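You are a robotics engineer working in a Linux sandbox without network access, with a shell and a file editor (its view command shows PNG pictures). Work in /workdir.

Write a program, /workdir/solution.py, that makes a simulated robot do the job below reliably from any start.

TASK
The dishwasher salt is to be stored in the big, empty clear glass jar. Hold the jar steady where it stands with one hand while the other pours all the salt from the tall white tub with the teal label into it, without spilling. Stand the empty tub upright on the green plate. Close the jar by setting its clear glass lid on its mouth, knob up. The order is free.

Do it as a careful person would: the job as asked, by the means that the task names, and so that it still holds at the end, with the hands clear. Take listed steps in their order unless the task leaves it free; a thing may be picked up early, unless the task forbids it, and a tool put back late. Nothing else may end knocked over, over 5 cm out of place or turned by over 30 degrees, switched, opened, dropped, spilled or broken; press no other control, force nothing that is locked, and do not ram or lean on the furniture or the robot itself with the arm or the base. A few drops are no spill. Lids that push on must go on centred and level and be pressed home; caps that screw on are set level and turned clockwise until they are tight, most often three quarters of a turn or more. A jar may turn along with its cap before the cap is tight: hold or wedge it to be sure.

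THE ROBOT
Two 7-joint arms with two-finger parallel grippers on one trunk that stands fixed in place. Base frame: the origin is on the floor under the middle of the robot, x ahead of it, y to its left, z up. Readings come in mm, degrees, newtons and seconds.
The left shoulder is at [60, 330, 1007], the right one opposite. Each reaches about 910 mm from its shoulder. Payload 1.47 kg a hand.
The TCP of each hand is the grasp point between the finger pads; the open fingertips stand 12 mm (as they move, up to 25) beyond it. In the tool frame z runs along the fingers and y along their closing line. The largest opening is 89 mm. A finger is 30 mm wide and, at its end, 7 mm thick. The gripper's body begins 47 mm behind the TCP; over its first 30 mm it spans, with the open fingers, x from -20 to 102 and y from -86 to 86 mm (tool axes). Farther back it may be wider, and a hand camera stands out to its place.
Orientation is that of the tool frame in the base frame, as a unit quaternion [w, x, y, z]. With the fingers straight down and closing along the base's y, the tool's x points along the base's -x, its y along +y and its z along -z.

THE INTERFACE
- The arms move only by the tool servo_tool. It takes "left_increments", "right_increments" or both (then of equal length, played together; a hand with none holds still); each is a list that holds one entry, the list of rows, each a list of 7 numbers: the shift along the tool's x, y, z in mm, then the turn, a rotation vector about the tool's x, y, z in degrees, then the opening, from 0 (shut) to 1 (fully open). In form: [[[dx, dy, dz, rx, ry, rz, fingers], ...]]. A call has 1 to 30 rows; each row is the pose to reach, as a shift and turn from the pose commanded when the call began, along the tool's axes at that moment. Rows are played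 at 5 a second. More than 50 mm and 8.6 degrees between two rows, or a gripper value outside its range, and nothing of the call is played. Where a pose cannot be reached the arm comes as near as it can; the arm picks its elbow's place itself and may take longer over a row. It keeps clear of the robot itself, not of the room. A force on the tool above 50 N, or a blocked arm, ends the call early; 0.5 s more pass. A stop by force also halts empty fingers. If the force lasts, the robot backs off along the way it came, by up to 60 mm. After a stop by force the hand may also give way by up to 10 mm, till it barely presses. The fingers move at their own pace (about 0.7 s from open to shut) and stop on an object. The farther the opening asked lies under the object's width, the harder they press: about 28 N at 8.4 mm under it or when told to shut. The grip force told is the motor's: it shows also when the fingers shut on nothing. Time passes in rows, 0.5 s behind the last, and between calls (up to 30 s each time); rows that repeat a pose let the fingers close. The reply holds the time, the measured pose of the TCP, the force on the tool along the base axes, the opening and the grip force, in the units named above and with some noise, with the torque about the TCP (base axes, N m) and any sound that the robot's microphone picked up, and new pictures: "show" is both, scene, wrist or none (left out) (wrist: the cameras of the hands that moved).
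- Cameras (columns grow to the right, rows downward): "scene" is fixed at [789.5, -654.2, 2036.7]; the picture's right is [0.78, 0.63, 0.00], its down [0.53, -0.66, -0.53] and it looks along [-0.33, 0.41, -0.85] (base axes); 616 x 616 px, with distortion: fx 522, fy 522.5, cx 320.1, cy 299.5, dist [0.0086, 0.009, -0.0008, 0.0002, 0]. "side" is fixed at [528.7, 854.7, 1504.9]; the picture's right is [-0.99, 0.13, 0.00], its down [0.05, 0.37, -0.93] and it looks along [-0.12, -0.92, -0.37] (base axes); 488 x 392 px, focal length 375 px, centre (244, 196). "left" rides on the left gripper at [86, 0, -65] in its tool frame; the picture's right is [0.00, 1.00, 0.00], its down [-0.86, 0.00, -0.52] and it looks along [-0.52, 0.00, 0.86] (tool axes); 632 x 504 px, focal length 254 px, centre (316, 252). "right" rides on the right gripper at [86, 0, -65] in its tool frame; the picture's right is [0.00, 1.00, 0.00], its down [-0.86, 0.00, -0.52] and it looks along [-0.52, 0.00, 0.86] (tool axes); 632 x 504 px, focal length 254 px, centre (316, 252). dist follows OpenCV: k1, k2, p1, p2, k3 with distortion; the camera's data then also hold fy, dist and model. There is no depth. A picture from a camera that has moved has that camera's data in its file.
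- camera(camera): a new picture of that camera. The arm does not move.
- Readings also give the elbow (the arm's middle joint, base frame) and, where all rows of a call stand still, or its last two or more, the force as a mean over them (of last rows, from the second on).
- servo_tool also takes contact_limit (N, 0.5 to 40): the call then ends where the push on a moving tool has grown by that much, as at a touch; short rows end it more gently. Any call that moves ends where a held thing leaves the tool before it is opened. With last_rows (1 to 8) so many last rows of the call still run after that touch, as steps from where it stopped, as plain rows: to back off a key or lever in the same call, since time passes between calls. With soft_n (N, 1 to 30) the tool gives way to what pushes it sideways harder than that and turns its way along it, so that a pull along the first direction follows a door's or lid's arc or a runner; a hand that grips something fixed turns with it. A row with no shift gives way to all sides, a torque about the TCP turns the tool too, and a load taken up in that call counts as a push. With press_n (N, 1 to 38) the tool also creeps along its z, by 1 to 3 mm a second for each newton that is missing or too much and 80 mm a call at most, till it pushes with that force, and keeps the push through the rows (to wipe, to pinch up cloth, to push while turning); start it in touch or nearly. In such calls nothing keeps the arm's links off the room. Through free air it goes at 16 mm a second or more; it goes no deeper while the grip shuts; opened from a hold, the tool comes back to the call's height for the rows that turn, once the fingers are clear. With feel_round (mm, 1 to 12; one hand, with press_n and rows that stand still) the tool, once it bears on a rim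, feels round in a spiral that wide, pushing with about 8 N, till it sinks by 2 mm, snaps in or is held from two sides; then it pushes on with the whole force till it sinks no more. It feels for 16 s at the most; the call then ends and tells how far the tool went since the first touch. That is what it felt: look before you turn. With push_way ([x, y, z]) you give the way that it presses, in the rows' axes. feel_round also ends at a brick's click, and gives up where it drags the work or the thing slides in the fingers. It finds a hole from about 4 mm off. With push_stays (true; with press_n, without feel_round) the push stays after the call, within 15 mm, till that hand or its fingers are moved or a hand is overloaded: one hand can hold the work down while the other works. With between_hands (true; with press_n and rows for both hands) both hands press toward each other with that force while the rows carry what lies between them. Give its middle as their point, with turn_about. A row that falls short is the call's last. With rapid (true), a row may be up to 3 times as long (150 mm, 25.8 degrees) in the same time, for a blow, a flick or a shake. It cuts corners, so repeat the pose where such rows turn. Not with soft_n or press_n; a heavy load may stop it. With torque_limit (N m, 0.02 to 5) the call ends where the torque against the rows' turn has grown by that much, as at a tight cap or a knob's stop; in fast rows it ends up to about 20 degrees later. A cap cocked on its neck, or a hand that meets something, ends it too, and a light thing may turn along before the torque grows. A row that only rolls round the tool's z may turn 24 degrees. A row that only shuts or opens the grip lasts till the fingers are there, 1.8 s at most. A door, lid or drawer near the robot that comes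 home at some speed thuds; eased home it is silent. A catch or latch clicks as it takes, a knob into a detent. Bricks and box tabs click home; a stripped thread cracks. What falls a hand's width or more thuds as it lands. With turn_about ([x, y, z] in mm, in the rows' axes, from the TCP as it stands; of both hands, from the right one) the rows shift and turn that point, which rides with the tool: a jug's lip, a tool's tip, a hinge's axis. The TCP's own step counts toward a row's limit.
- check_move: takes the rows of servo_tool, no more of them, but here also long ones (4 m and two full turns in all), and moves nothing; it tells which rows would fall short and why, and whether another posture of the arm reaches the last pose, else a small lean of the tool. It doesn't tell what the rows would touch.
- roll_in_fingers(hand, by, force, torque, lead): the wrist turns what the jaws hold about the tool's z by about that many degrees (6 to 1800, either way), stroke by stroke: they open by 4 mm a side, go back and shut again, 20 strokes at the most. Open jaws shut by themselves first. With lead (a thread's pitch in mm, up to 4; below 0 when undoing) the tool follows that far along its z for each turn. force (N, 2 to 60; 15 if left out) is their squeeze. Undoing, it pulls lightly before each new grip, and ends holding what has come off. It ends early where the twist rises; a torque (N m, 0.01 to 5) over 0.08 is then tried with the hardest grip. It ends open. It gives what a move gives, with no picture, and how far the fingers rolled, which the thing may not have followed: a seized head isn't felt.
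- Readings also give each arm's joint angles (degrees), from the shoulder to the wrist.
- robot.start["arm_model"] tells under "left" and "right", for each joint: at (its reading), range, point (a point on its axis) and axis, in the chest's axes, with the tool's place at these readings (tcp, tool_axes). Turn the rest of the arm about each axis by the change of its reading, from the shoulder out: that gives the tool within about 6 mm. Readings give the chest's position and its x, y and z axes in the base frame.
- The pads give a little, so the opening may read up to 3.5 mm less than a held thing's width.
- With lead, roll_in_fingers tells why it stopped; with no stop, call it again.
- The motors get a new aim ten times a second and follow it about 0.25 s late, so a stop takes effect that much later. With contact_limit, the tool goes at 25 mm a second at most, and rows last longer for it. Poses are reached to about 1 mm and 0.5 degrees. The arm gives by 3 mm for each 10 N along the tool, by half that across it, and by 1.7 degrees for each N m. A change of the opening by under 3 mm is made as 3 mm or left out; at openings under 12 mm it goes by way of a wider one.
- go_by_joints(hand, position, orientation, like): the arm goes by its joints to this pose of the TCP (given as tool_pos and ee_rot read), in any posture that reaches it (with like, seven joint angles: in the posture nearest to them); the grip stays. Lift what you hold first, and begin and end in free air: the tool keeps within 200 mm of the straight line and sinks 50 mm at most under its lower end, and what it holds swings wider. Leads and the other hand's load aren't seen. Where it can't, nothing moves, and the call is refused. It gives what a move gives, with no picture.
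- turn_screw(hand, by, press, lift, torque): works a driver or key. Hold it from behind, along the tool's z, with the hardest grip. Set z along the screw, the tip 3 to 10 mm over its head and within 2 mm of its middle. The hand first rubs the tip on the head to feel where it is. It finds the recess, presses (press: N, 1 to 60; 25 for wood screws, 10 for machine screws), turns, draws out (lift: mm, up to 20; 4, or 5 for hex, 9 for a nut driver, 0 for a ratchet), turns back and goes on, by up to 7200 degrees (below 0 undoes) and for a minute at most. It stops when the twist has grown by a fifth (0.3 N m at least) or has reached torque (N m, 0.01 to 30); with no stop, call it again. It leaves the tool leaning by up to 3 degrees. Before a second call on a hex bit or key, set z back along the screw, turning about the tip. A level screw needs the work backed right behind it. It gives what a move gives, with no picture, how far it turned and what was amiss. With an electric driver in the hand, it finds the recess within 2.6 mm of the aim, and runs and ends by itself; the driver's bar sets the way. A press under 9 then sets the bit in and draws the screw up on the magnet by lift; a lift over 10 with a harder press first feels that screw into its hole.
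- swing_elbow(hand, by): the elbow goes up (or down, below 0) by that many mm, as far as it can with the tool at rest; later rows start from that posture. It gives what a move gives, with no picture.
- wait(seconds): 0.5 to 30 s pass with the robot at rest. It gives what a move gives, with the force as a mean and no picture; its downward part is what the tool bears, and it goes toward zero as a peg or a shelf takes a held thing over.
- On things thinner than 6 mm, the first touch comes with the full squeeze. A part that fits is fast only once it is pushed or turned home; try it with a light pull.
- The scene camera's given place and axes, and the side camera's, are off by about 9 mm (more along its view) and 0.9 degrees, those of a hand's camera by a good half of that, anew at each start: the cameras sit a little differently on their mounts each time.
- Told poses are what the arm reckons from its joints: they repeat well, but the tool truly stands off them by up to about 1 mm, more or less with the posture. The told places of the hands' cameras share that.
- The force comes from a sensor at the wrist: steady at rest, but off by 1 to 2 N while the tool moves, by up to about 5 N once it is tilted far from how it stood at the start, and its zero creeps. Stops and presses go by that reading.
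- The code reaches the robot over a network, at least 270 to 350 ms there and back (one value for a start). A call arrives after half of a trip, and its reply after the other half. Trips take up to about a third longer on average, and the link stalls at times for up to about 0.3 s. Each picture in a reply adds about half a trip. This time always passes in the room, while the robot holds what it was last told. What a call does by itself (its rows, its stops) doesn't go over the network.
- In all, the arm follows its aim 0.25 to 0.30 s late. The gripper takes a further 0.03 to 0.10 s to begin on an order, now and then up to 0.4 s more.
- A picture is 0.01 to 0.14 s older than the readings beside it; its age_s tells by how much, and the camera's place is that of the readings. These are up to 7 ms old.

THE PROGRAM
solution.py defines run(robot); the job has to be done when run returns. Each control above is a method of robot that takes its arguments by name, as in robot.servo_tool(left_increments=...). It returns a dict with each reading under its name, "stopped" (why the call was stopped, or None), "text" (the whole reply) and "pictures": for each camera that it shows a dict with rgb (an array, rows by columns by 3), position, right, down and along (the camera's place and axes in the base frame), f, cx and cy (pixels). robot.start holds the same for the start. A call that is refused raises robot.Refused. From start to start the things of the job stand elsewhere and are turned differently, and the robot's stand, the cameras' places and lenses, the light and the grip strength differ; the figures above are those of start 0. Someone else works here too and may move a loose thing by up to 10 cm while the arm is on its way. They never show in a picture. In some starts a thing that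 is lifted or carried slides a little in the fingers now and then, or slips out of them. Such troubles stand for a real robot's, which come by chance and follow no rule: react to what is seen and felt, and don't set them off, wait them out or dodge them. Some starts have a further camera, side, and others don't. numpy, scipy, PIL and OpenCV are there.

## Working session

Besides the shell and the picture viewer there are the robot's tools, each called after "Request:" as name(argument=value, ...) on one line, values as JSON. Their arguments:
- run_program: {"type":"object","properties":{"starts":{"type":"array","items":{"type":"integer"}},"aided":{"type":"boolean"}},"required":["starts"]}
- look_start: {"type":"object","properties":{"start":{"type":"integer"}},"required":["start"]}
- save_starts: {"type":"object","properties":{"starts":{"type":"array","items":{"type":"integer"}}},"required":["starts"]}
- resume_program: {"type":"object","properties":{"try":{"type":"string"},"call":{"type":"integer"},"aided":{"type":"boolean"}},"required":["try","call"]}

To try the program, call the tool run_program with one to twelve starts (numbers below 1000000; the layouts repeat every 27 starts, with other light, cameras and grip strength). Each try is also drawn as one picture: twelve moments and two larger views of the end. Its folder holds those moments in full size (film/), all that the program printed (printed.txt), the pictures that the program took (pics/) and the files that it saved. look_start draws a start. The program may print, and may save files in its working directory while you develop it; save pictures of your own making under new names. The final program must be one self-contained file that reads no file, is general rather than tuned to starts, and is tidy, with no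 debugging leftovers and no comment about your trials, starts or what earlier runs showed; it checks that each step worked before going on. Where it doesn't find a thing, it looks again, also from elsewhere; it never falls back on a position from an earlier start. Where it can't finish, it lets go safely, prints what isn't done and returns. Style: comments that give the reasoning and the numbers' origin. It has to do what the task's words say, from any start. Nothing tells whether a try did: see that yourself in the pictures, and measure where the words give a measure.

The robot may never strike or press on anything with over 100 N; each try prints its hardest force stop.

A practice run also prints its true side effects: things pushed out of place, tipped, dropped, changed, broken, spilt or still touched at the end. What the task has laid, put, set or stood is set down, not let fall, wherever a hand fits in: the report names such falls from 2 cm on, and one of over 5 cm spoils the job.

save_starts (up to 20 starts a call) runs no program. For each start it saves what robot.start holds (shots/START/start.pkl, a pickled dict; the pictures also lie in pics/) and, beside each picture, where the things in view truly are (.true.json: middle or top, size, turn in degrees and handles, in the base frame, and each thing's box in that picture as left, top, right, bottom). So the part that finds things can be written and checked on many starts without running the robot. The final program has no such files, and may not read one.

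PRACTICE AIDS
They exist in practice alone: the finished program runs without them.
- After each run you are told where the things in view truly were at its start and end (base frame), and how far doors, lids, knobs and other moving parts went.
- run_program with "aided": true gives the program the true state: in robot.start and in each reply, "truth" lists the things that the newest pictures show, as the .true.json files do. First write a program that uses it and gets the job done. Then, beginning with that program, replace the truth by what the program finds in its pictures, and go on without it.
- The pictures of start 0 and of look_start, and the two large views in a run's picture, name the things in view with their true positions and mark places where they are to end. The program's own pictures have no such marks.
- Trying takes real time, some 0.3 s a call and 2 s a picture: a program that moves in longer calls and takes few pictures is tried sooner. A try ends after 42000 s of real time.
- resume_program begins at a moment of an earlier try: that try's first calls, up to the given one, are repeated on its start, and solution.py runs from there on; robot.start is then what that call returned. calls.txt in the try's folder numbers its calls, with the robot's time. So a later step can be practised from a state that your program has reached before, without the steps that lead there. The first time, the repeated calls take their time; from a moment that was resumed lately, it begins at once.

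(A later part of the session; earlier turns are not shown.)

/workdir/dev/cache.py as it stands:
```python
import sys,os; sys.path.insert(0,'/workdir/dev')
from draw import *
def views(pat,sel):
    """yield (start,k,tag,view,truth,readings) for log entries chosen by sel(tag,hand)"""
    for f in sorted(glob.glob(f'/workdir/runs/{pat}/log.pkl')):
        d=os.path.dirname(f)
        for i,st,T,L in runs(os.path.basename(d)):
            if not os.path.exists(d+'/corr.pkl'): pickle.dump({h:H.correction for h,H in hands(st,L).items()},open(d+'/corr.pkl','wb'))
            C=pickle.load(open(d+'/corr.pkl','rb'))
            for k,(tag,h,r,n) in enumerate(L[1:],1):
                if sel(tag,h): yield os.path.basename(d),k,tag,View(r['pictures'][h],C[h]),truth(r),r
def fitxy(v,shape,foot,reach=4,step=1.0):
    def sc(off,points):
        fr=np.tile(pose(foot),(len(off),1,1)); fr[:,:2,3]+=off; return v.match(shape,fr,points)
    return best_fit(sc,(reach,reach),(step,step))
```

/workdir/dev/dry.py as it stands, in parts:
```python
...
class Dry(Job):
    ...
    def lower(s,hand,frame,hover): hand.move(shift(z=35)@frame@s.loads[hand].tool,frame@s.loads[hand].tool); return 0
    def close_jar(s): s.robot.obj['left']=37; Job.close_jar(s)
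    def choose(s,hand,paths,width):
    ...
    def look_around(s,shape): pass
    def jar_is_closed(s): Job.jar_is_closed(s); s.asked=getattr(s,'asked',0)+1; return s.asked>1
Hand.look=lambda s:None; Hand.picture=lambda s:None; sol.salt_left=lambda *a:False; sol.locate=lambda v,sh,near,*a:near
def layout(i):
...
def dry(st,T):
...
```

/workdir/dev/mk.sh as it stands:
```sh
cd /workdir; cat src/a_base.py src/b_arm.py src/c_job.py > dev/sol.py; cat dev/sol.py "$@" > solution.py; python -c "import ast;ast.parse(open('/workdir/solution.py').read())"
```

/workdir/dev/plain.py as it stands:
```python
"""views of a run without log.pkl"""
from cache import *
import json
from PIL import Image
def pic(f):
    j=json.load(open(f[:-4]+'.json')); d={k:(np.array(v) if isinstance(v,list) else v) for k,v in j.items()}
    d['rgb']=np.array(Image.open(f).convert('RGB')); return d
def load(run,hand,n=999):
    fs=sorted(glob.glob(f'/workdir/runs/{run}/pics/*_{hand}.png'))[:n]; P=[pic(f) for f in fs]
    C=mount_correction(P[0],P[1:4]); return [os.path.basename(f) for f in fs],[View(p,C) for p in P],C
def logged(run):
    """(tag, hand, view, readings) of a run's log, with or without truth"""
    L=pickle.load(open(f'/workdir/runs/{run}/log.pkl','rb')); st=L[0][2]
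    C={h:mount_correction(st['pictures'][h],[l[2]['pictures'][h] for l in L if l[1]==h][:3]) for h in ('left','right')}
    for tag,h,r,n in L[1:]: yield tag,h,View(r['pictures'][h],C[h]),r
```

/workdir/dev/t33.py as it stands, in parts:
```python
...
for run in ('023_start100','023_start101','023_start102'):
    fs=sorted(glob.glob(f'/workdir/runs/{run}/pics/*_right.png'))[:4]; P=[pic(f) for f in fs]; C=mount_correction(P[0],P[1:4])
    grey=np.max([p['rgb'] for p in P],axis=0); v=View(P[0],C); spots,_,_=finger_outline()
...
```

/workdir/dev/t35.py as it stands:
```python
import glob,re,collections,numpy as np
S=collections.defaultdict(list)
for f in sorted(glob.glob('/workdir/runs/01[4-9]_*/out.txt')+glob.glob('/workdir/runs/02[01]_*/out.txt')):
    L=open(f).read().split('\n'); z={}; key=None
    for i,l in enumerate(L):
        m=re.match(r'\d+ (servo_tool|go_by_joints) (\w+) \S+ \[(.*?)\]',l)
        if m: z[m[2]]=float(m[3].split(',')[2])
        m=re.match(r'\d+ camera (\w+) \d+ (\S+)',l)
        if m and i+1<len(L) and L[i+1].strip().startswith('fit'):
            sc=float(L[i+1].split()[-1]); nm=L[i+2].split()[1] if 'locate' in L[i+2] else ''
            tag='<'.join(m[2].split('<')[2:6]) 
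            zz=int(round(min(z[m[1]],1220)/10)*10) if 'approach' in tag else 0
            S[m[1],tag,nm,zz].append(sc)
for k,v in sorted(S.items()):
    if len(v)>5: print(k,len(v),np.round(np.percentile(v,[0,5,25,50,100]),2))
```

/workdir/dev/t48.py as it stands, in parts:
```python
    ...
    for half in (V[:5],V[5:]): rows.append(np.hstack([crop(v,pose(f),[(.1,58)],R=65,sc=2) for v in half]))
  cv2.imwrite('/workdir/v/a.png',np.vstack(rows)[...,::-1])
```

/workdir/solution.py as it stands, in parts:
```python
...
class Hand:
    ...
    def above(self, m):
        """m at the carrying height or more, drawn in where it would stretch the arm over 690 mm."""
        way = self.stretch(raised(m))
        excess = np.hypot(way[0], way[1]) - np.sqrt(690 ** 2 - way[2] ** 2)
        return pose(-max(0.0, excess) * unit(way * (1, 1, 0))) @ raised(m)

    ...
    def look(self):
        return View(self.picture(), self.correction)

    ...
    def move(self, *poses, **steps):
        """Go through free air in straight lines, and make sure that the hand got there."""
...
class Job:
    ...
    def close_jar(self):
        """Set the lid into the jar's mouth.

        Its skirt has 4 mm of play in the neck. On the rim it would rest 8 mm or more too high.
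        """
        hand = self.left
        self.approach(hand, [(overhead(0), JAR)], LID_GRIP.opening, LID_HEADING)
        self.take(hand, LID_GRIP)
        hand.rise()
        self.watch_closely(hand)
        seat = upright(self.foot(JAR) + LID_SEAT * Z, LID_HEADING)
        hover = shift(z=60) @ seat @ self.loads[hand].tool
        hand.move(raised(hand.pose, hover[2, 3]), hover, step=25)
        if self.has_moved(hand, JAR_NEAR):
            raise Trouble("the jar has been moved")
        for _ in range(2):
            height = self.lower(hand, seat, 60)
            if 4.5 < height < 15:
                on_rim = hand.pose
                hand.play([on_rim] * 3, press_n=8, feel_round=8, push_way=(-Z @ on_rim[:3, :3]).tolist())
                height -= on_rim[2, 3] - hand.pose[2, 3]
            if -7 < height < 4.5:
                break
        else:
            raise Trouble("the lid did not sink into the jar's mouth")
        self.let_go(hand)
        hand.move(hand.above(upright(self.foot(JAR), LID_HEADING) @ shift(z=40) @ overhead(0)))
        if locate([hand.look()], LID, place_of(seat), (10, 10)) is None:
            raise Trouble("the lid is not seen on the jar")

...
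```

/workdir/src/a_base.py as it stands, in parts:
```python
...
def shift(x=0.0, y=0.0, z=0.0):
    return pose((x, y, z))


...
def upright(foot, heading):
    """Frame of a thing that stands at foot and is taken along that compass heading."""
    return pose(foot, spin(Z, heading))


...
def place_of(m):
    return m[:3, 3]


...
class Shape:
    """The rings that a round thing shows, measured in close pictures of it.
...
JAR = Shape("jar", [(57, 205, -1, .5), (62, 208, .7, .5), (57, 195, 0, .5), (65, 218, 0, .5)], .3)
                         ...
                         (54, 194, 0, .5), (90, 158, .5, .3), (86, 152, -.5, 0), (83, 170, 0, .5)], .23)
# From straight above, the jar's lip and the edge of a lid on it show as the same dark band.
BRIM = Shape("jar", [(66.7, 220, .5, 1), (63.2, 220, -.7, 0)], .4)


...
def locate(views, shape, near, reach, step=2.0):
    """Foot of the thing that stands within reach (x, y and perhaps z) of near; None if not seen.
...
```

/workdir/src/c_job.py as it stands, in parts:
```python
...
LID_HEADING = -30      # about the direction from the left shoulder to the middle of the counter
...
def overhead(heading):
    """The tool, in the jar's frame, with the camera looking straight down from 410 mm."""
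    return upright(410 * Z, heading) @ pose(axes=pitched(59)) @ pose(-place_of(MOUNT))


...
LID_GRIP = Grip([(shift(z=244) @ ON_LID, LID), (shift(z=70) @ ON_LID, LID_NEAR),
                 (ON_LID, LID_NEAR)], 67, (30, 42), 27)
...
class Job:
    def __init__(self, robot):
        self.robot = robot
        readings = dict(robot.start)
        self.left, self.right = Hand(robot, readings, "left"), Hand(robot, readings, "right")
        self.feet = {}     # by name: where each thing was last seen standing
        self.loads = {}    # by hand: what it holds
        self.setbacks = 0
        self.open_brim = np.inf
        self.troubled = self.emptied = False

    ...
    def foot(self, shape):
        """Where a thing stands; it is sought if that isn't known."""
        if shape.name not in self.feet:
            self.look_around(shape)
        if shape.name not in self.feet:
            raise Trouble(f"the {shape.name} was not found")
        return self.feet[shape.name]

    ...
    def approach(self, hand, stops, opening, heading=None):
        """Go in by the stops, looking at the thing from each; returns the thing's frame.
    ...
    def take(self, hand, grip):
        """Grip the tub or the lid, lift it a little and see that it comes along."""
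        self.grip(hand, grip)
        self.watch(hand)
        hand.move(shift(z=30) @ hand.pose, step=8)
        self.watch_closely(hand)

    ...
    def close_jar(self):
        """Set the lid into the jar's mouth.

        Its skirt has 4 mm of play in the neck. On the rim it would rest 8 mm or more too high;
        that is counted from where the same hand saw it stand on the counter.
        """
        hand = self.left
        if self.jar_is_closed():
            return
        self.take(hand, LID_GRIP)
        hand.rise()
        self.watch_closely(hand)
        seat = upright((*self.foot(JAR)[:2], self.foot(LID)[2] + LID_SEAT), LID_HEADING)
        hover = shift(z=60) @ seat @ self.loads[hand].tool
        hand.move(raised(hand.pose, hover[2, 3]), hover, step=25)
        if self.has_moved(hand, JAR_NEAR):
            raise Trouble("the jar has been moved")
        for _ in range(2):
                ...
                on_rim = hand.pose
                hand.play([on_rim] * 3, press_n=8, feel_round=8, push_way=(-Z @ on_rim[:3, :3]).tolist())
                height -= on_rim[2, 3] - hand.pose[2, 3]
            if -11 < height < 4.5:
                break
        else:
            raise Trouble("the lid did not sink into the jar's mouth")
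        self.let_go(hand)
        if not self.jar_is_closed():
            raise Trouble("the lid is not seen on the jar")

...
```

```bash
cd /workdir; python - <<'E'
def rep(s,a,b):
    assert s.count(a)==1,(s.count(a),a); return s.replace(a,b)
p='src/a_base.py'; s=open(p).read()
s=rep(s,'''# From straight above, the jar's lip and the edge of a lid on it show as the same dark band.
BRIM = Shape("jar", [(66.7, 220, .5, 1), (63.2, 220, -.7, 0)], .4)
''','''# On the jar only the knob and the outer edge tell the lid from the bare mouth.
LID_ON_JAR = Shape("lid", [(20, 57, 1, 1), (68.7, 11.5, 1, .5)], .28)
''')
open(p,'w').write(s)
p='src/c_job.py'; s=open(p).read()
s=rep(s,"        self.open_brim = np.inf\n","")
a=s.index("    def jar_is_closed"); b=s.index("    def close_jar")
s=s[:a]+'''    def sees_lid(self, seat):
        """Whether the lid shows on the jar from any of three sides; from above the salt drowns it."""
        hand = self.left
        for aside in (shift(0, 120, 20), shift(-110, 0, 20), shift(0, -120, 20)):
            hand.move(hand.above(upright(self.foot(JAR), LID_HEADING) @ aside @ overhead(0)))
            if locate([hand.look()], LID_ON_JAR, place_of(seat), (8, 8)) is not None:
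                return True
        return False

'''+s[b:]
s=rep(s,'''        if self.jar_is_closed():
            return
        self.take(hand, LID_GRIP)''','''        self.approach(hand, [(overhead(0), JAR)], LID_GRIP.opening, LID_HEADING)
        self.take(hand, LID_GRIP)''')
s=rep(s,"if not self.jar_is_closed():","if not self.sees_lid(seat):")
open(p,'w').write(s)
s=open('dev/dry.py').read()
s=s.replace("\n    def jar_is_closed(s): Job.jar_is_closed(s); s.asked=getattr(s,'asked',0)+1; return s.asked>1","")
open('dev/dry.py','w').write(s)
E
sh dev/mk.sh; awk 'length>110' solution.py; cd dev; python dry.py plain | grep -v None; python dry.py moved 1; cd ..; grep -B12 -A3 "slid too far" runs/024_start100/out.txt | cut -c1-200; sh dev/mk.sh dev/hook.py
```

```text
     locate tub [635.3 -90.  916.1]
36 servo_tool right 65.9 [630.3, -91.8, 978.8] F [-0.5, 0.2, 0.0] w 88.8 0.0 q [-58, 57, 87, 126, -148, 37, 98] play<feel<approach<grip<take<pour 
37 camera right 15 picture<look<track<approach<grip<take
     fit [ 0.4  0.4 -0.8] 0.73
     locate tub [635.8 -89.6 915.2]
38 servo_tool right 67.8 [630.8, -91.3, 978.4] F [-0.5, 0.0, -0.1] w 88.8 0.1 q [-58, 57, 87, 127, -148, 38, 98] play<move<grip<take<pour<attempt 
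39 servo_tool right 69.8 [631.0, -91.3, 978.9] F [-1.9, -1.5, 2.3] w 73.6 27.1 q [-58, 57, 87, 127, -149, 38, 99] play<fingers<grip<take<pour<attempt 
40 camera right 16 picture<look<watch<take<pour<attempt
     fit [-0.1  0.4 20.4 -3.8] 0.81
41 servo_tool right 73.2 [631.2, -91.4, 1007.8] F [-0.4, 0.2, -3.6] w 74.0 26.5 q [-60, 54, 90, 126, -142, 36, 96] play<move<take<pour<attempt 
42 camera right 17 picture<look<watch<watch_closely<take<pour
     fit [-0.8 -0.2  0.9 -0.5] 0.81
pour: the tub has slid too far in the fingers
43 servo_tool right 75.6 [628.2, -93.6, 1008.1] F [-0.4, 0.1, -3.4] w 74.0 26.3 q [-60, 51, 90, 125, -134, 33, 91] play<move<put_back<recover<attempt 
44 servo_tool right 77.6 [627.7, -92.5, 1002.5] F [-0.4, -0.2, -2.6] w 74.0 26.9 q [-60, 52, 90, 125, -135, 33, 92] play<feel<put_back<recover<attempt stopped in row 6 (right hand): the force on the t
45 servo_tool right 79.0 [628.2, -92.7, 1002.5] F [-0.5, -0.2, -2.4] w 74.0 26.3 q [-60, 52, 90, 125, -135, 33, 92] play<feel<put_back<recover<attempt stopped in row 3 (right hand): the force on the t
```

Request:
run_program(starts=[112,113,114,115,116,117,118,119,120,121,122,123])

```text
start 112: the program ran to its end; ended at 191 s after 103 calls; force stops 0; side effects: none; picture: runs/026_start112/film.png
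truly, at the start (base frame, mm): glass jar middle [573.0, 124.0, 1024.0], turned -122.0 degrees; softener salt tub middle [495.0, -69.0, 979.0], turned 0.0 degrees; side plate middle [583.0, -317.0, 924.0], turned -98.0 degrees; glass jar lid middle [554.0, 368.0, 948.0], turned 152.0 degrees
truly, at the end (base frame, mm): glass jar middle [573.0, 124.0, 1024.0], turned -121.0 degrees; softener salt tub middle [582.0, -316.0, 985.0], turned -15.0 degrees; side plate middle [583.0, -317.0, 924.0], turned -97.0 degrees; glass jar lid middle [573.0, 123.0, 1156.0], turned 118.0 degrees; mug middle [805.0, -330.0, 961.0], turned -120.0 degrees
truly, parts that move: utensil drawer slides from 0 (shut) to 420 (open) mm: 0 at the start, 0 to 0 on the way, 0 at the end
Done.

start 113: the program ran to its end; ended at 192 s after 103 calls; force stops 0; side effects: none; picture: runs/026_start113/film.png
truly, at the start (base frame, mm): glass jar middle [625.0, 61.0, 1024.0], turned 35.0 degrees; softener salt tub middle [722.0, -126.0, 979.0], turned -98.0 degrees; side plate middle [628.0, -329.0, 924.0], turned -135.0 degrees; glass jar lid middle [710.0, 345.0, 948.0], turned 19.0 degrees
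truly, at the end (base frame, mm): glass jar middle [626.0, 60.0, 1024.0], turned 37.0 degrees; softener salt tub middle [620.0, -329.0, 985.0], turned -104.0 degrees; side plate middle [628.0, -329.0, 924.0], turned -135.0 degrees; glass jar lid middle [626.0, 60.0, 1156.0], turned -13.0 degrees
truly, parts that move: utensil drawer slides from 0 (shut) to 420 (open) mm: 0 at the start, 0 to 0 on the way, 0 at the end
Done.

start 114: the program ran to its end; ended at 197 s after 106 calls; force stops 0; side effects: none; picture: runs/026_start114/film.png
truly, at the start (base frame, mm): glass jar middle [591.0, 82.0, 1024.0], turned 6.0 degrees; softener salt tub middle [631.0, -106.0, 979.0], turned 82.0 degrees; side plate middle [587.0, -462.0, 924.0], turned -109.0 degrees; glass jar lid middle [599.0, 293.0, 948.0], turned 110.0 degrees
truly, at the end (base frame, mm): glass jar middle [592.0, 82.0, 1024.0], turned 6.0 degrees; softener salt tub middle [588.0, -462.0, 985.0], turned 48.0 degrees; side plate middle [587.0, -462.0, 924.0], turned -109.0 degrees; glass jar lid middle [592.0, 82.0, 1156.0], turned 84.0 degrees; mug middle [805.0, -330.0, 961.0], turned -120.0 degrees
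truly, parts that move: utensil drawer slides from 0 (shut) to 420 (open) mm: 0 at the start, 0 to 0 on the way, 0 at the end; towel drawer slides from 0 (shut) to 420 (open) mm: 0 at the start, 0 to 0 on the way, 0 at the end
Done.

start 115: the program ran to its end; ended at 196 s after 106 calls; force stops 0; side effects: none; picture: runs/026_start115/film.png
truly, at the start (base frame, mm): glass jar middle [609.0, -3.0, 1024.0], turned 86.0 degrees; softener salt tub middle [575.0, -268.0, 979.0], turned 160.0 degrees; side plate middle [574.0, -483.0, 924.0], turned 43.0 degrees; glass jar lid middle [585.0, 277.0, 948.0], turned -66.0 degrees; dish cloth middle [702.0, 482.0, 927.0], its own corners [[622.0, 519.0, 915.0], [635.0, 460.0, 916.0], [769.0, 380.0, 915.0], [778.0, 589.0, 915.0]], 53% lying open
truly, at the end (base frame, mm): glass jar middle [610.0, -5.0, 1024.0], turned 88.0 degrees; softener salt tub middle [574.0, -482.0, 985.0], turned 149.0 degrees; side plate middle [574.0, -483.0, 924.0], turned 43.0 degrees; glass jar lid middle [610.0, -4.0, 1156.0], turned -91.0 degrees
truly, parts that move: towel drawer slides from 0 (shut) to 420 (open) mm: 0 at the start, 0 to 0 on the way, 0 at the end
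Done.

start 116: the program ran to its end; ended at 204 s after 110 calls; force stops 0; side effects: none; picture: runs/026_start116/film.png
truly, at the start (base frame, mm): glass jar middle [676.0, 84.0, 1024.0], turned 169.0 degrees; softener salt tub middle [664.0, -109.0, 979.0], turned 136.0 degrees; side plate middle [656.0, -434.0, 924.0], turned -1.0 degrees; glass jar lid middle [601.0, 299.0, 948.0], turned -171.0 degrees
truly, at the end (base frame, mm): glass jar middle [676.0, 84.0, 1024.0], turned 169.0 degrees; softener salt tub middle [655.0, -433.0, 985.0], turned 106.0 degrees; side plate middle [656.0, -434.0, 924.0], turned -1.0 degrees; glass jar lid middle [676.0, 85.0, 1156.0], turned 168.0 degrees
truly, parts that move: utensil drawer slides from 0 (shut) to 420 (open) mm: 0 at the start, 0 to 0 on the way, 0 at the end; towel drawer slides from 0 (shut) to 420 (open) mm: 0 at the start, 0 to 0 on the way, 0 at the end
Done.

start 117: the program ran to its end; ended at 209 s after 114 calls; force stops 0; side effects: none; picture: runs/026_start117/film.png
truly, at the start (base frame, mm): glass jar middle [588.0, 48.0, 1024.0], turned 21.0 degrees; softener salt tub middle [672.0, -136.0, 979.0], turned -148.0 degrees; side plate middle [600.0, -515.0, 924.0], turned -10.0 degrees; glass jar lid middle [582.0, 293.0, 948.0], turned -9.0 degrees
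truly, at the end (base frame, mm): glass jar middle [588.0, 49.0, 1024.0], turned 21.0 degrees; softener salt tub middle [599.0, -510.0, 985.0], turned 174.0 degrees; side plate middle [600.0, -515.0, 924.0], turned -10.0 degrees; glass jar lid middle [588.0, 48.0, 1156.0], turned -41.0 degrees
truly, parts that move: utensil drawer slides from 0 (shut) to 420 (open) mm: 0 at the start, 0 to 0 on the way, 0 at the end
Done.

start 118: the program ran to its end; ended at 206 s after 108 calls; force stops 0; side effects: none; picture: runs/026_start118/film.png
truly, at the start (base frame, mm): glass jar middle [510.0, 71.0, 1024.0], turned -86.0 degrees; softener salt tub middle [491.0, -203.0, 979.0], turned -77.0 degrees; side plate middle [517.0, -474.0, 924.0], turned -65.0 degrees; glass jar lid middle [566.0, 272.0, 948.0], turned 173.0 degrees; dish cloth middle [652.0, 482.0, 927.0], its own corners [[572.0, 519.0, 915.0], [585.0, 460.0, 916.0], [719.0, 380.0, 915.0], [728.0, 589.0, 915.0]], 53% lying open
truly, at the end (base frame, mm): glass jar middle [510.0, 71.0, 1024.0], turned -86.0 degrees; softener salt tub middle [517.0, -470.0, 985.0], turned -111.0 degrees; side plate middle [517.0, -474.0, 924.0], turned -65.0 degrees; glass jar lid middle [511.0, 71.0, 1156.0], turned 150.0 degrees; mug middle [755.0, -430.0, 961.0], turned -120.0 degrees; dish cloth middle [652.0, 482.0, 927.0], its own corners [[572.0, 519.0, 915.0], [585.0, 460.0, 916.0], [719.0, 380.0, 915.0], [728.0, 589.0, 915.0]], 53% lying open
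truly, parts that move: utensil drawer slides from 0 (shut) to 420 (open) mm: 0 at the start, 0 to 0 on the way, 0 at the end; towel drawer slides from 0 (shut) to 420 (open) mm: 0 at the start, 0 to 0 on the way, 0 at the end
Done.

start 119: the program ran to its end; ended at 217 s after 117 calls; force stops 0; side effects: none; picture: runs/026_start119/film.png
truly, at the start (base frame, mm): glass jar middle [656.0, 69.0, 1024.0], turned -95.0 degrees; softener salt tub middle [590.0, -134.0, 979.0], turned 4.0 degrees; side plate middle [661.0, -378.0, 924.0], turned 2.0 degrees; glass jar lid middle [604.0, 278.0, 948.0], turned 177.0 degrees
truly, at the end (base frame, mm): glass jar middle [656.0, 68.0, 1024.0], turned -94.0 degrees; softener salt tub middle [662.0, -378.0, 985.0], turned -5.0 degrees; side plate middle [661.0, -378.0, 924.0], turned 2.0 degrees; glass jar lid middle [656.0, 70.0, 1156.0], turned 149.0 degrees
truly, parts that move: utensil drawer slides from 0 (shut) to 420 (open) mm: 0 at the start, 0 to 0 on the way, 0 at the end; towel drawer slides from 0 (shut) to 420 (open) mm: 0 at the start, 0 to 0 on the way, 0 at the end
Done.

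start 120: the program ran to its end; ended at 199 s after 103 calls; force stops 0; side effects: none; picture: runs/026_start120/film.png
truly, at the start (base frame, mm): glass jar middle [663.0, 61.0, 1024.0], turned -81.0 degrees; softener salt tub middle [674.0, -156.0, 979.0], turned 172.0 degrees; side plate middle [620.0, -359.0, 924.0], turned 78.0 degrees; glass jar lid middle [656.0, 272.0, 948.0], turned 125.0 degrees
truly, at the end (base frame, mm): glass jar middle [663.0, 62.0, 1024.0], turned -81.0 degrees; softener salt tub middle [618.0, -358.0, 985.0], turned 152.0 degrees; side plate middle [620.0, -359.0, 924.0], turned 78.0 degrees; glass jar lid middle [663.0, 62.0, 1156.0], turned 104.0 degrees
truly, parts that move: utensil drawer slides from 0 (shut) to 420 (open) mm: 0 at the start, 0 to 0 on the way, 0 at the end; towel drawer slides from 0 (shut) to 420 (open) mm: 0 at the start, 0 to 0 on the way, 0 at the end
Done.

start 121: the program ran to its end; ended at 228 s after 126 calls; force stops 0; side effects: none; picture: runs/026_start121/film.png
truly, at the start (base frame, mm): glass jar middle [518.0, 67.0, 1024.0], turned 66.0 degrees; softener salt tub middle [633.0, -158.0, 979.0], turned 78.0 degrees; side plate middle [512.0, -377.0, 924.0], turned -58.0 degrees; glass jar lid middle [544.0, 286.0, 948.0], turned 174.0 degrees
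truly, at the end (base frame, mm): glass jar middle [518.0, 67.0, 1024.0], turned 67.0 degrees; softener salt tub middle [511.0, -376.0, 985.0], turned 19.0 degrees; side plate middle [512.0, -377.0, 924.0], turned -58.0 degrees; glass jar lid middle [517.0, 67.0, 1156.0], turned 163.0 degrees; mug middle [755.0, -380.0, 961.0], turned -120.0 degrees
close_jar: the lid has slid too far in the fingers
Done.

start 122: the program ran to its end; ended at 197 s after 105 calls; force stops 0; side effects: none; picture: runs/026_start122/film.png
truly, at the start (base frame, mm): glass jar middle [628.0, 93.0, 1024.0], turned -3.0 degrees; softener salt tub middle [621.0, -142.0, 979.0], turned 40.0 degrees; side plate middle [591.0, -363.0, 924.0], turned -116.0 degrees; glass jar lid middle [676.0, 300.0, 948.0], turned -18.0 degrees
truly, at the end (base frame, mm): glass jar middle [628.0, 94.0, 1024.0], turned -3.0 degrees; softener salt tub middle [592.0, -363.0, 985.0], turned 4.0 degrees; side plate middle [591.0, -363.0, 924.0], turned -116.0 degrees; glass jar lid middle [628.0, 94.0, 1156.0], turned -45.0 degrees
truly, parts that move: utensil drawer slides from 0 (shut) to 420 (open) mm: 0 at the start, 0 to 0 on the way, 0 at the end; towel drawer slides from 0 (shut) to 420 (open) mm: 0 at the start, 0 to 0 on the way, 0 at the end
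Done.

start 123: the program ran to its end; ended at 203 s after 103 calls; force stops 0; side effects: none; picture: runs/026_start123/film.png
truly, at the start (base frame, mm): glass jar middle [634.0, 9.0, 1024.0], turned -14.0 degrees; softener salt tub middle [696.0, -199.0, 979.0], turned -4.0 degrees; side plate middle [630.0, -490.0, 924.0], turned 22.0 degrees; glass jar lid middle [727.0, 234.0, 948.0], turned -66.0 degrees
truly, at the end (base frame, mm): glass jar middle [635.0, 9.0, 1024.0], turned -13.0 degrees; softener salt tub middle [630.0, -487.0, 985.0], turned -30.0 degrees; side plate middle [630.0, -490.0, 924.0], turned 22.0 degrees; glass jar lid middle [634.0, 8.0, 1156.0], turned -87.0 degrees
truly, parts that move: utensil drawer slides from 0 (shut) to 420 (open) mm: 0 at the start, 0 to 0 on the way, 0 at the end
Done.
```

```bash
cd /workdir; sh dev/mk.sh; cd dev; sed -i "s#glob.glob('/workdir/runs/01\[4-9\]_\*/out.txt')+glob.glob('/workdir/runs/02\[01\]_\*/out.txt')#glob.glob('/workdir/runs/026_*/out.txt')#" t35.py; python t35.py; grep -c sees_lid ../runs/026_*/out.txt | tr '\n' ' '; grep -h "locate tub" ../runs/026_*/out.txt | awk '{print $NF=="]"?$(NF-1):$NF}' | tr -d ']' | sort -n | sed -n '1p;$p'
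```

```text
('left', 'has_moved<close_jar<attempt', 'jar', 0) 12 [0.2  0.21 0.23 0.24 0.29]
('left', 'has_moved<stand_tub<attempt', 'green', 0) 12 [0.69 0.69 0.7  0.7  0.75]
('left', 'sees_lid<close_jar<attempt', 'lid', 0) 12 [0.36 0.36 0.38 0.41 0.5 ]
('left', 'track<approach<close_jar<attempt', 'jar', 1220) 13 [0.61 0.62 0.63 0.66 0.7 ]
('left', 'track<approach<grip<pour', 'jar', 1140) 12 [0.28 0.29 0.3  0.31 0.35]
('left', 'track<approach<grip<pour', 'jar', 1170) 7 [0.37 0.37 0.39 0.4  0.42]
('left', 'track<approach<grip<pour', 'jar', 1220) 12 [0.62 0.63 0.63 0.64 0.71]
('left', 'track<approach<grip<take', 'lid', 980) 14 [0.03 0.41 0.64 0.68 0.78]
('left', 'track<approach<grip<take', 'lid', 1050) 16 [0.05 0.4  0.58 0.58 0.65]
('left', 'track<approach<grip<take', 'lid', 1220) 17 [0.1  0.59 0.75 0.77 0.82]
('left', 'watch<lower<close_jar<attempt', '', 0) 12 [0.45 0.47 0.51 0.52 0.57]
('left', 'watch<take<close_jar<attempt', '', 0) 13 [0.61 0.61 0.64 0.67 0.74]
('left', 'watch<watch_closely<close_jar<attempt', '', 0) 12 [0.49 0.5  0.51 0.53 0.58]
('left', 'watch<watch_closely<take<close_jar', '', 0) 13 [0.59 0.62 0.65 0.66 0.73]
('right', 'stand_tub<attempt', 'green', 0) 12 [0.66 0.71 0.75 0.78 0.82]
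('right', 'track<approach<grip<take', 'tub', 980) 12 [0.62 0.65 0.73 0.8  0.92]
('right', 'track<approach<grip<take', 'tub', 990) 13 [0.8  0.81 0.83 0.87 0.92]
('right', 'track<approach<grip<take', 'tub', 1000) 12 [0.8  0.81 0.87 0.88 0.93]
('right', 'track<approach<grip<take', 'tub', 1010) 10 [0.8  0.81 0.84 0.85 0.88]
('right', 'track<approach<grip<take', 'tub', 1090) 12 [0.69 0.7  0.73 0.75 0.8 ]
('right', 'track<approach<grip<take', 'tub', 1220) 12 [0.54 0.54 0.56 0.64 0.67]
('right', 'track<stand_tub<attempt', 'tub', 0) 12 [0.61 0.64 0.7  0.75 0.86]
('right', 'watch<lower<stand_tub<attempt', '', 0) 12 [0.61 0.7  0.8  0.84 0.9 ]
('right', 'watch<pour<attempt', '', 0) 12 [0.75 0.75 0.76 0.78 0.9 ]
('right', 'watch<take<pour<attempt', '', 0) 12 [0.7  0.72 0.76 0.81 0.88]
('right', 'watch<watch_closely<pour<attempt', '', 0) 48 [0.64 0.68 0.76 0.78 0.91]
('right', 'watch<watch_closely<take<pour', '', 0) 12 [0.78 0.79 0.81 0.84 0.93]
../runs/026_start112/out.txt:2 ../runs/026_start113/out.txt:2 ../runs/026_start114/out.txt:2 ../runs/026_start115/out.txt:2 ../runs/026_start116/out.txt:2 ../runs/026_start117/out.txt:2 ../runs/026_start118/out.txt:2 ../runs/026_start119/out.txt:2 ../runs/026_start120/out.txt:2 ../runs/026_start121/out.txt:2 ../runs/026_start122/out.txt:2 ../runs/026_start123/out.txt:2 910.
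920.
```

View /workdir/runs/026_start121/film.png

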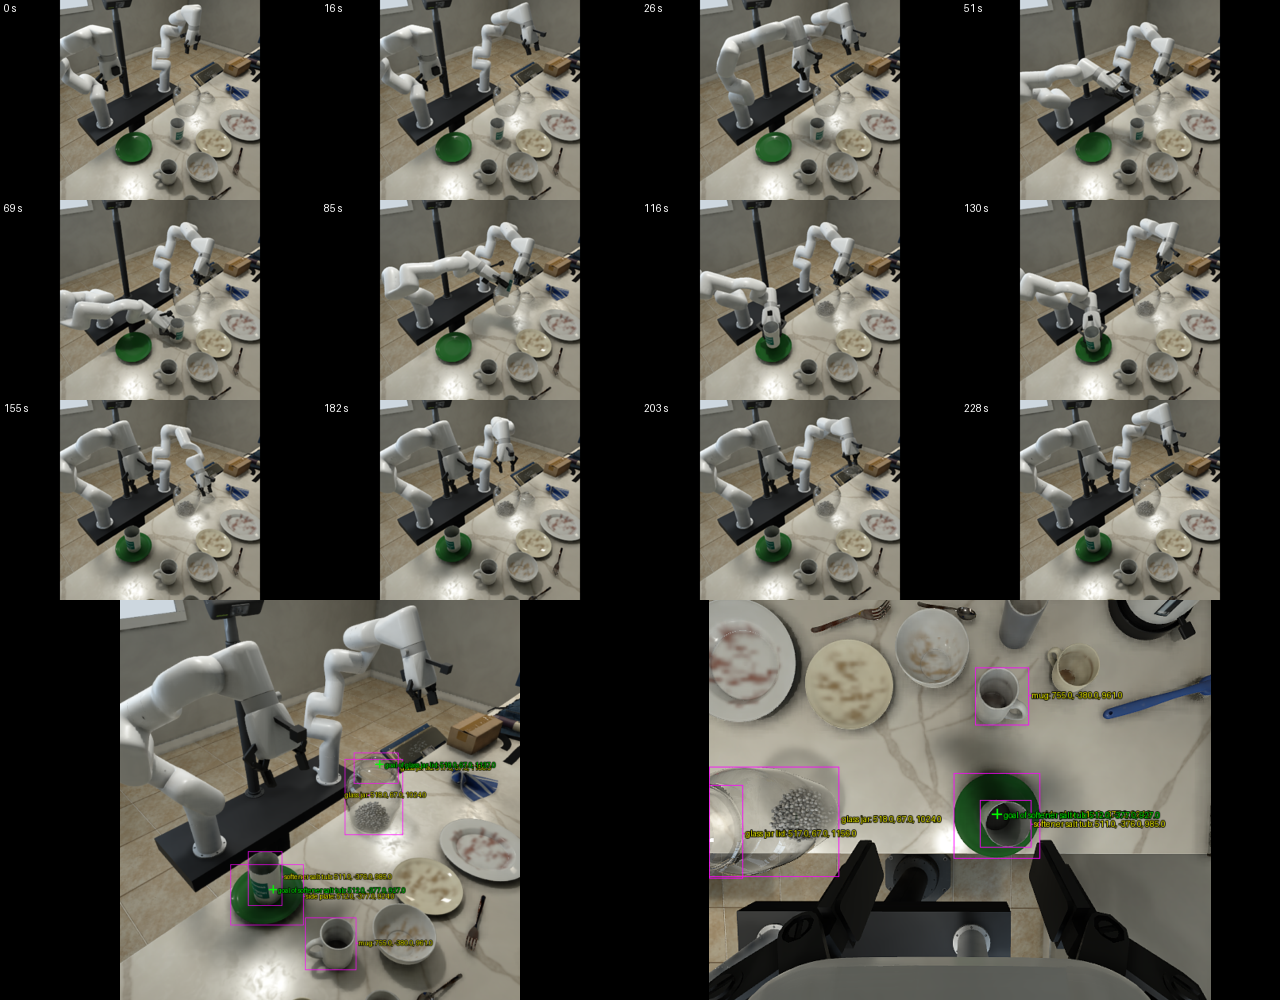

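Request:
run_program(starts=[124,125,126,127,128,129,130,131,132,133,134,135])

```text
start 124: the program ran to its end; ended at 193 s after 105 calls; force stops 0; side effects: none; picture: runs/027_start124/film.png
truly, at the start (base frame, mm): glass jar middle [481.0, 75.0, 1024.0], turned 97.0 degrees; softener salt tub middle [535.0, -132.0, 979.0], turned -84.0 degrees; side plate middle [526.0, -332.0, 924.0], turned 170.0 degrees; glass jar lid middle [609.0, 295.0, 948.0], turned -83.0 degrees
truly, at the end (base frame, mm): glass jar middle [481.0, 76.0, 1024.0], turned 97.0 degrees; softener salt tub middle [524.0, -331.0, 985.0], turned -108.0 degrees; side plate middle [526.0, -332.0, 924.0], turned 171.0 degrees; glass jar lid middle [482.0, 76.0, 1156.0], turned -109.0 degrees; mug middle [755.0, -380.0, 961.0], turned -120.0 degrees
truly, parts that move: utensil drawer slides from 0 (shut) to 420 (open) mm: 0 at the start, 0 to 0 on the way, 0 at the end; towel drawer slides from 0 (shut) to 420 (open) mm: 0 at the start, 0 to 0 on the way, 0 at the end
Done.

start 125: the program ran to its end; ended at 195 s after 106 calls; force stops 0; side effects: none; picture: runs/027_start125/film.png
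truly, at the start (base frame, mm): glass jar middle [495.0, 52.0, 1024.0], turned 125.0 degrees; softener salt tub middle [457.0, -140.0, 979.0], turned 168.0 degrees; side plate middle [516.0, -365.0, 924.0], turned -108.0 degrees; glass jar lid middle [504.0, 284.0, 948.0], turned -76.0 degrees
truly, at the end (base frame, mm): glass jar middle [495.0, 53.0, 1024.0], turned 125.0 degrees; softener salt tub middle [515.0, -363.0, 985.0], turned 154.0 degrees; side plate middle [516.0, -365.0, 924.0], turned -108.0 degrees; glass jar lid middle [496.0, 53.0, 1156.0], turned -101.0 degrees; mug middle [755.0, -380.0, 961.0], turned -120.0 degrees
truly, parts that move: utensil drawer slides from 0 (shut) to 420 (open) mm: 0 at the start, 0 to 0 on the way, 0 at the end; towel drawer slides from 0 (shut) to 420 (open) mm: 0 at the start, 0 to 0 on the way, 0 at the end
Done.

start 126: the program ran to its end; ended at 192 s after 105 calls; force stops 0; side effects: none; picture: runs/027_start126/film.png
truly, at the start (base frame, mm): glass jar middle [630.0, 50.0, 1024.0], turned -70.0 degrees; softener salt tub middle [642.0, -132.0, 979.0], turned 2.0 degrees; side plate middle [514.0, -310.0, 924.0], turned 90.0 degrees; glass jar lid middle [529.0, 305.0, 948.0], turned 120.0 degrees; dish cloth middle [652.0, 532.0, 927.0], its own corners [[572.0, 569.0, 915.0], [585.0, 510.0, 916.0], [719.0, 430.0, 915.0], [728.0, 639.0, 915.0]], 53% lying open
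truly, at the end (base frame, mm): glass jar middle [632.0, 49.0, 1024.0], turned -68.0 degrees; softener salt tub middle [513.0, -309.0, 985.0], turned -44.0 degrees; side plate middle [514.0, -310.0, 924.0], turned 90.0 degrees; glass jar lid middle [631.0, 49.0, 1156.0], turned 93.0 degrees; mug middle [755.0, -380.0, 961.0], turned -120.0 degrees
truly, parts that move: utensil drawer slides from 0 (shut) to 420 (open) mm: 0 at the start, 0 to 0 on the way, 0 at the end; towel drawer slides from 0 (shut) to 420 (open) mm: 0 at the start, 0 to 0 on the way, 0 at the end
Done.

start 127: the program ran to its end; ended at 200 s after 104 calls; force stops 0; side effects: none; picture: runs/027_start127/film.png
truly, at the start (base frame, mm): glass jar middle [526.0, 172.0, 1024.0], turned 91.0 degrees; softener salt tub middle [635.0, -90.0, 979.0], turned -83.0 degrees; side plate middle [527.0, -459.0, 924.0], turned 142.0 degrees; glass jar lid middle [573.0, 362.0, 948.0], turned -105.0 degrees
truly, at the end (base frame, mm): glass jar middle [526.0, 172.0, 1024.0], turned 91.0 degrees; softener salt tub middle [527.0, -459.0, 985.0], turned -152.0 degrees; side plate middle [527.0, -459.0, 924.0], turned 142.0 degrees; glass jar lid middle [527.0, 173.0, 1156.0], turned -138.0 degrees; mug middle [755.0, -330.0, 961.0], turned -120.0 degrees
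truly, parts that move: utensil drawer slides from 0 (shut) to 420 (open) mm: 0 at the start, 0 to 0 on the way, 0 at the end; towel drawer slides from 0 (shut) to 420 (open) mm: 0 at the start, 0 to 0 on the way, 0 at the end
Done.

start 128: the program ran to its end; ended at 203 s after 113 calls; force stops 0; side effects: none; picture: runs/027_start128/film.png
truly, at the start (base frame, mm): glass jar middle [565.0, 35.0, 1024.0], turned -82.0 degrees; softener salt tub middle [765.0, -246.0, 979.0], turned 179.0 degrees; side plate middle [555.0, -284.0, 924.0], turned -78.0 degrees; glass jar lid middle [687.0, 281.0, 948.0], turned -179.0 degrees; dish cloth middle [702.0, 482.0, 927.0], its own corners [[622.0, 519.0, 915.0], [635.0, 460.0, 916.0], [769.0, 380.0, 915.0], [778.0, 589.0, 915.0]], 53% lying open
truly, at the end (base frame, mm): glass jar middle [565.0, 35.0, 1024.0], turned -83.0 degrees; softener salt tub middle [550.0, -283.0, 985.0], turned 147.0 degrees; side plate middle [555.0, -284.0, 924.0], turned -78.0 degrees; glass jar lid middle [564.0, 36.0, 1156.0], turned 155.0 degrees
Done.

start 129: the program ran to its end; ended at 193 s after 103 calls; force stops 0; side effects: none; picture: runs/027_start129/film.png
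truly, at the start (base frame, mm): glass jar middle [561.0, 10.0, 1024.0], turned 23.0 degrees; softener salt tub middle [467.0, -192.0, 979.0], turned -16.0 degrees; side plate middle [515.0, -512.0, 924.0], turned -151.0 degrees; glass jar lid middle [565.0, 248.0, 948.0], turned 145.0 degrees
truly, at the end (base frame, mm): glass jar middle [559.0, 10.0, 1024.0], turned 21.0 degrees; softener salt tub middle [513.0, -510.0, 985.0], turned -52.0 degrees; side plate middle [515.0, -512.0, 924.0], turned -151.0 degrees; glass jar lid middle [557.0, 11.0, 1156.0], turned 129.0 degrees; mug middle [755.0, -430.0, 961.0], turned -120.0 degrees; dish cloth middle [652.0, 481.0, 927.0], its own corners [[572.0, 519.0, 915.0], [585.0, 459.0, 916.0], [719.0, 380.0, 915.0], [728.0, 589.0, 915.0]], 53% lying open
truly, parts that move: utensil drawer slides from 0 (shut) to 420 (open) mm: 0 at the start, 0 to 0 on the way, 0 at the end; towel drawer slides from 0 (shut) to 420 (open) mm: 0 at the start, 0 to 0 on the way, 0 at the end
Done.

start 130: the program ran to its end; ended at 194 s after 104 calls; force stops 0; side effects: none; picture: runs/027_start130/film.png
truly, at the start (base frame, mm): glass jar middle [538.0, 123.0, 1024.0], turned -118.0 degrees; softener salt tub middle [536.0, -83.0, 979.0], turned 89.0 degrees; side plate middle [528.0, -321.0, 924.0], turned -63.0 degrees; glass jar lid middle [611.0, 387.0, 948.0], turned -164.0 degrees
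truly, at the end (base frame, mm): glass jar middle [539.0, 122.0, 1024.0], turned -117.0 degrees; softener salt tub middle [527.0, -319.0, 985.0], turned 63.0 degrees; side plate middle [528.0, -321.0, 924.0], turned -63.0 degrees; glass jar lid middle [537.0, 124.0, 1156.0], turned 161.0 degrees; mug middle [755.0, -330.0, 961.0], turned -120.0 degrees
truly, parts that move: utensil drawer slides from 0 (shut) to 420 (open) mm: 0 at the start, 0 to 0 on the way, 0 at the end; towel drawer slides from 0 (shut) to 420 (open) mm: 0 at the start, 0 to 0 on the way, 0 at the end
Done.

start 131: the program ran to its end; ended at 190 s after 103 calls; force stops 0; side effects: none; picture: runs/027_start131/film.png
truly, at the start (base frame, mm): glass jar middle [494.0, 111.0, 1024.0], turned 23.0 degrees; softener salt tub middle [616.0, -81.0, 979.0], turned 177.0 degrees; side plate middle [518.0, -287.0, 924.0], turned -3.0 degrees; glass jar lid middle [533.0, 347.0, 948.0], turned 116.0 degrees
truly, at the end (base frame, mm): glass jar middle [494.0, 112.0, 1024.0], turned 22.0 degrees; softener salt tub middle [519.0, -286.0, 985.0], turned 127.0 degrees; side plate middle [518.0, -287.0, 924.0], turned -3.0 degrees; glass jar lid middle [494.0, 114.0, 1156.0], turned 83.0 degrees; mug middle [755.0, -330.0, 961.0], turned -120.0 degrees
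truly, parts that move: utensil drawer slides from 0 (shut) to 420 (open) mm: 0 at the start, 0 to 0 on the way, 0 at the end; towel drawer slides from 0 (shut) to 420 (open) mm: 0 at the start, 0 to 0 on the way, 0 at the end
Done.

start 132: the program ran to its end; ended at 201 s after 108 calls; force stops 0; side effects: none; picture: runs/027_start132/film.png
truly, at the start (base frame, mm): glass jar middle [663.0, 107.0, 1024.0], turned -149.0 degrees; softener salt tub middle [701.0, -83.0, 979.0], turned -104.0 degrees; side plate middle [633.0, -367.0, 924.0], turned 113.0 degrees; glass jar lid middle [644.0, 356.0, 948.0], turned 86.0 degrees
truly, at the end (base frame, mm): glass jar middle [664.0, 107.0, 1024.0], turned -148.0 degrees; softener salt tub middle [632.0, -366.0, 985.0], turned -129.0 degrees; side plate middle [633.0, -367.0, 924.0], turned 113.0 degrees; glass jar lid middle [663.0, 108.0, 1156.0], turned 53.0 degrees
truly, parts that move: utensil drawer slides from 0 (shut) to 420 (open) mm: 0 at the start, 0 to 0 on the way, 0 at the end; towel drawer slides from 0 (shut) to 420 (open) mm: 0 at the start, 0 to 0 on the way, 0 at the end
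Done.

start 133: the program ran to its end; ended at 251 s after 143 calls; force stops 0; side effects: none; picture: runs/027_start133/film.png
truly, at the start (base frame, mm): glass jar middle [601.0, 91.0, 1024.0], turned -72.0 degrees; softener salt tub middle [539.0, -105.0, 979.0], turned -94.0 degrees; side plate middle [564.0, -416.0, 924.0], turned 70.0 degrees; glass jar lid middle [618.0, 309.0, 948.0], turned 80.0 degrees
truly, at the end (base frame, mm): glass jar middle [604.0, 89.0, 1024.0], turned -68.0 degrees; softener salt tub middle [561.0, -414.0, 985.0], turned -129.0 degrees; side plate middle [564.0, -416.0, 924.0], turned 70.0 degrees; glass jar lid middle [603.0, 89.0, 1156.0], turned 68.0 degrees; mug middle [805.0, -330.0, 961.0], turned -120.0 degrees
truly, parts that move: utensil drawer slides from 0 (shut) to 420 (open) mm: 0 at the start, 0 to 0 on the way, 0 at the end; towel drawer slides from 0 (shut) to 420 (open) mm: 0 at the start, 0 to 0 on the way, 0 at the end
pour: the tub has slid too far in the fingers
Done.

start 134: the program ran to its end; ended at 309 s after 183 calls; force stops 0; side effects: none; picture: runs/027_start134/film.png
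truly, at the start (base frame, mm): glass jar middle [598.0, 111.0, 1024.0], turned -158.0 degrees; softener salt tub middle [672.0, -97.0, 979.0], turned 160.0 degrees; side plate middle [629.0, -320.0, 924.0], turned -44.0 degrees; glass jar lid middle [602.0, 358.0, 948.0], turned -168.0 degrees
truly, at the end (base frame, mm): glass jar middle [598.0, 112.0, 1024.0], turned -158.0 degrees; softener salt tub middle [629.0, -321.0, 985.0], turned 138.0 degrees; side plate middle [629.0, -320.0, 924.0], turned -44.0 degrees; glass jar lid middle [599.0, 112.0, 1156.0], turned 143.0 degrees
truly, parts that move: utensil drawer slides from 0 (shut) to 420 (open) mm: 0 at the start, 0 to 0 on the way, 0 at the end
pour: the tub has slid too far in the fingers
pour: the tub has slid too far in the fingers
Done.

start 135: the program ran to its end; ended at 193 s after 107 calls; force stops 0; side effects: none; picture: runs/027_start135/film.png
truly, at the start (base frame, mm): glass jar middle [489.0, 4.0, 1024.0], turned -68.0 degrees; softener salt tub middle [558.0, -220.0, 979.0], turned -69.0 degrees; side plate middle [540.0, -476.0, 924.0], turned -166.0 degrees; glass jar lid middle [480.0, 269.0, 948.0], turned 4.0 degrees; dish cloth middle [652.0, 482.0, 927.0], its own corners [[572.0, 519.0, 915.0], [585.0, 460.0, 916.0], [719.0, 380.0, 915.0], [728.0, 589.0, 915.0]], 53% lying open
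truly, at the end (base frame, mm): glass jar middle [490.0, 3.0, 1024.0], turned -67.0 degrees; softener salt tub middle [537.0, -476.0, 985.0], turned -99.0 degrees; side plate middle [540.0, -476.0, 924.0], turned -166.0 degrees; glass jar lid middle [491.0, 3.0, 1156.0], turned -17.0 degrees; dish cloth middle [652.0, 482.0, 927.0], its own corners [[572.0, 519.0, 915.0], [585.0, 460.0, 916.0], [719.0, 380.0, 915.0], [728.0, 589.0, 915.0]], 53% lying open; mug middle [755.0, -430.0, 961.0], turned -120.0 degrees
truly, parts that move: utensil drawer slides from 0 (shut) to 420 (open) mm: 0 at the start, 0 to 0 on the way, 0 at the end
Done.
```

```bash
cd /workdir/dev; cat > t50.py <<'E'
from plain import *
import sys
tubs=[];jars=[]
for d in sorted(glob.glob(f'/workdir/runs/{sys.argv[1]}_*')):
    fs=sorted(glob.glob(d+'/pics/*_right.png')); im=np.array(Image.open(fs[-3]).convert('RGB'))
    t=cv2.resize(im[20:330,161:471],(210,210),interpolation=cv2.INTER_AREA); t=(255*(t/255.)**.7).astype(np.uint8)
    cv2.putText(t,d.split('start')[1],(4,16),0,.55,(255,255,0),2); tubs.append(t)
    im=np.array(Image.open(sorted(glob.glob(d+'/pics/*_left.png'))[-1]).convert('RGB')); jars.append(cv2.resize(im[80:420,260:600],(210,210),interpolation=cv2.INTER_AREA))
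cv2.imwrite('/workdir/v/a.png',np.vstack([np.hstack(r) for r in (tubs[:6],jars[:6],tubs[6:],jars[6:])])[...,::-1])
E
python t50.py 027
```

```text
(no output)
```

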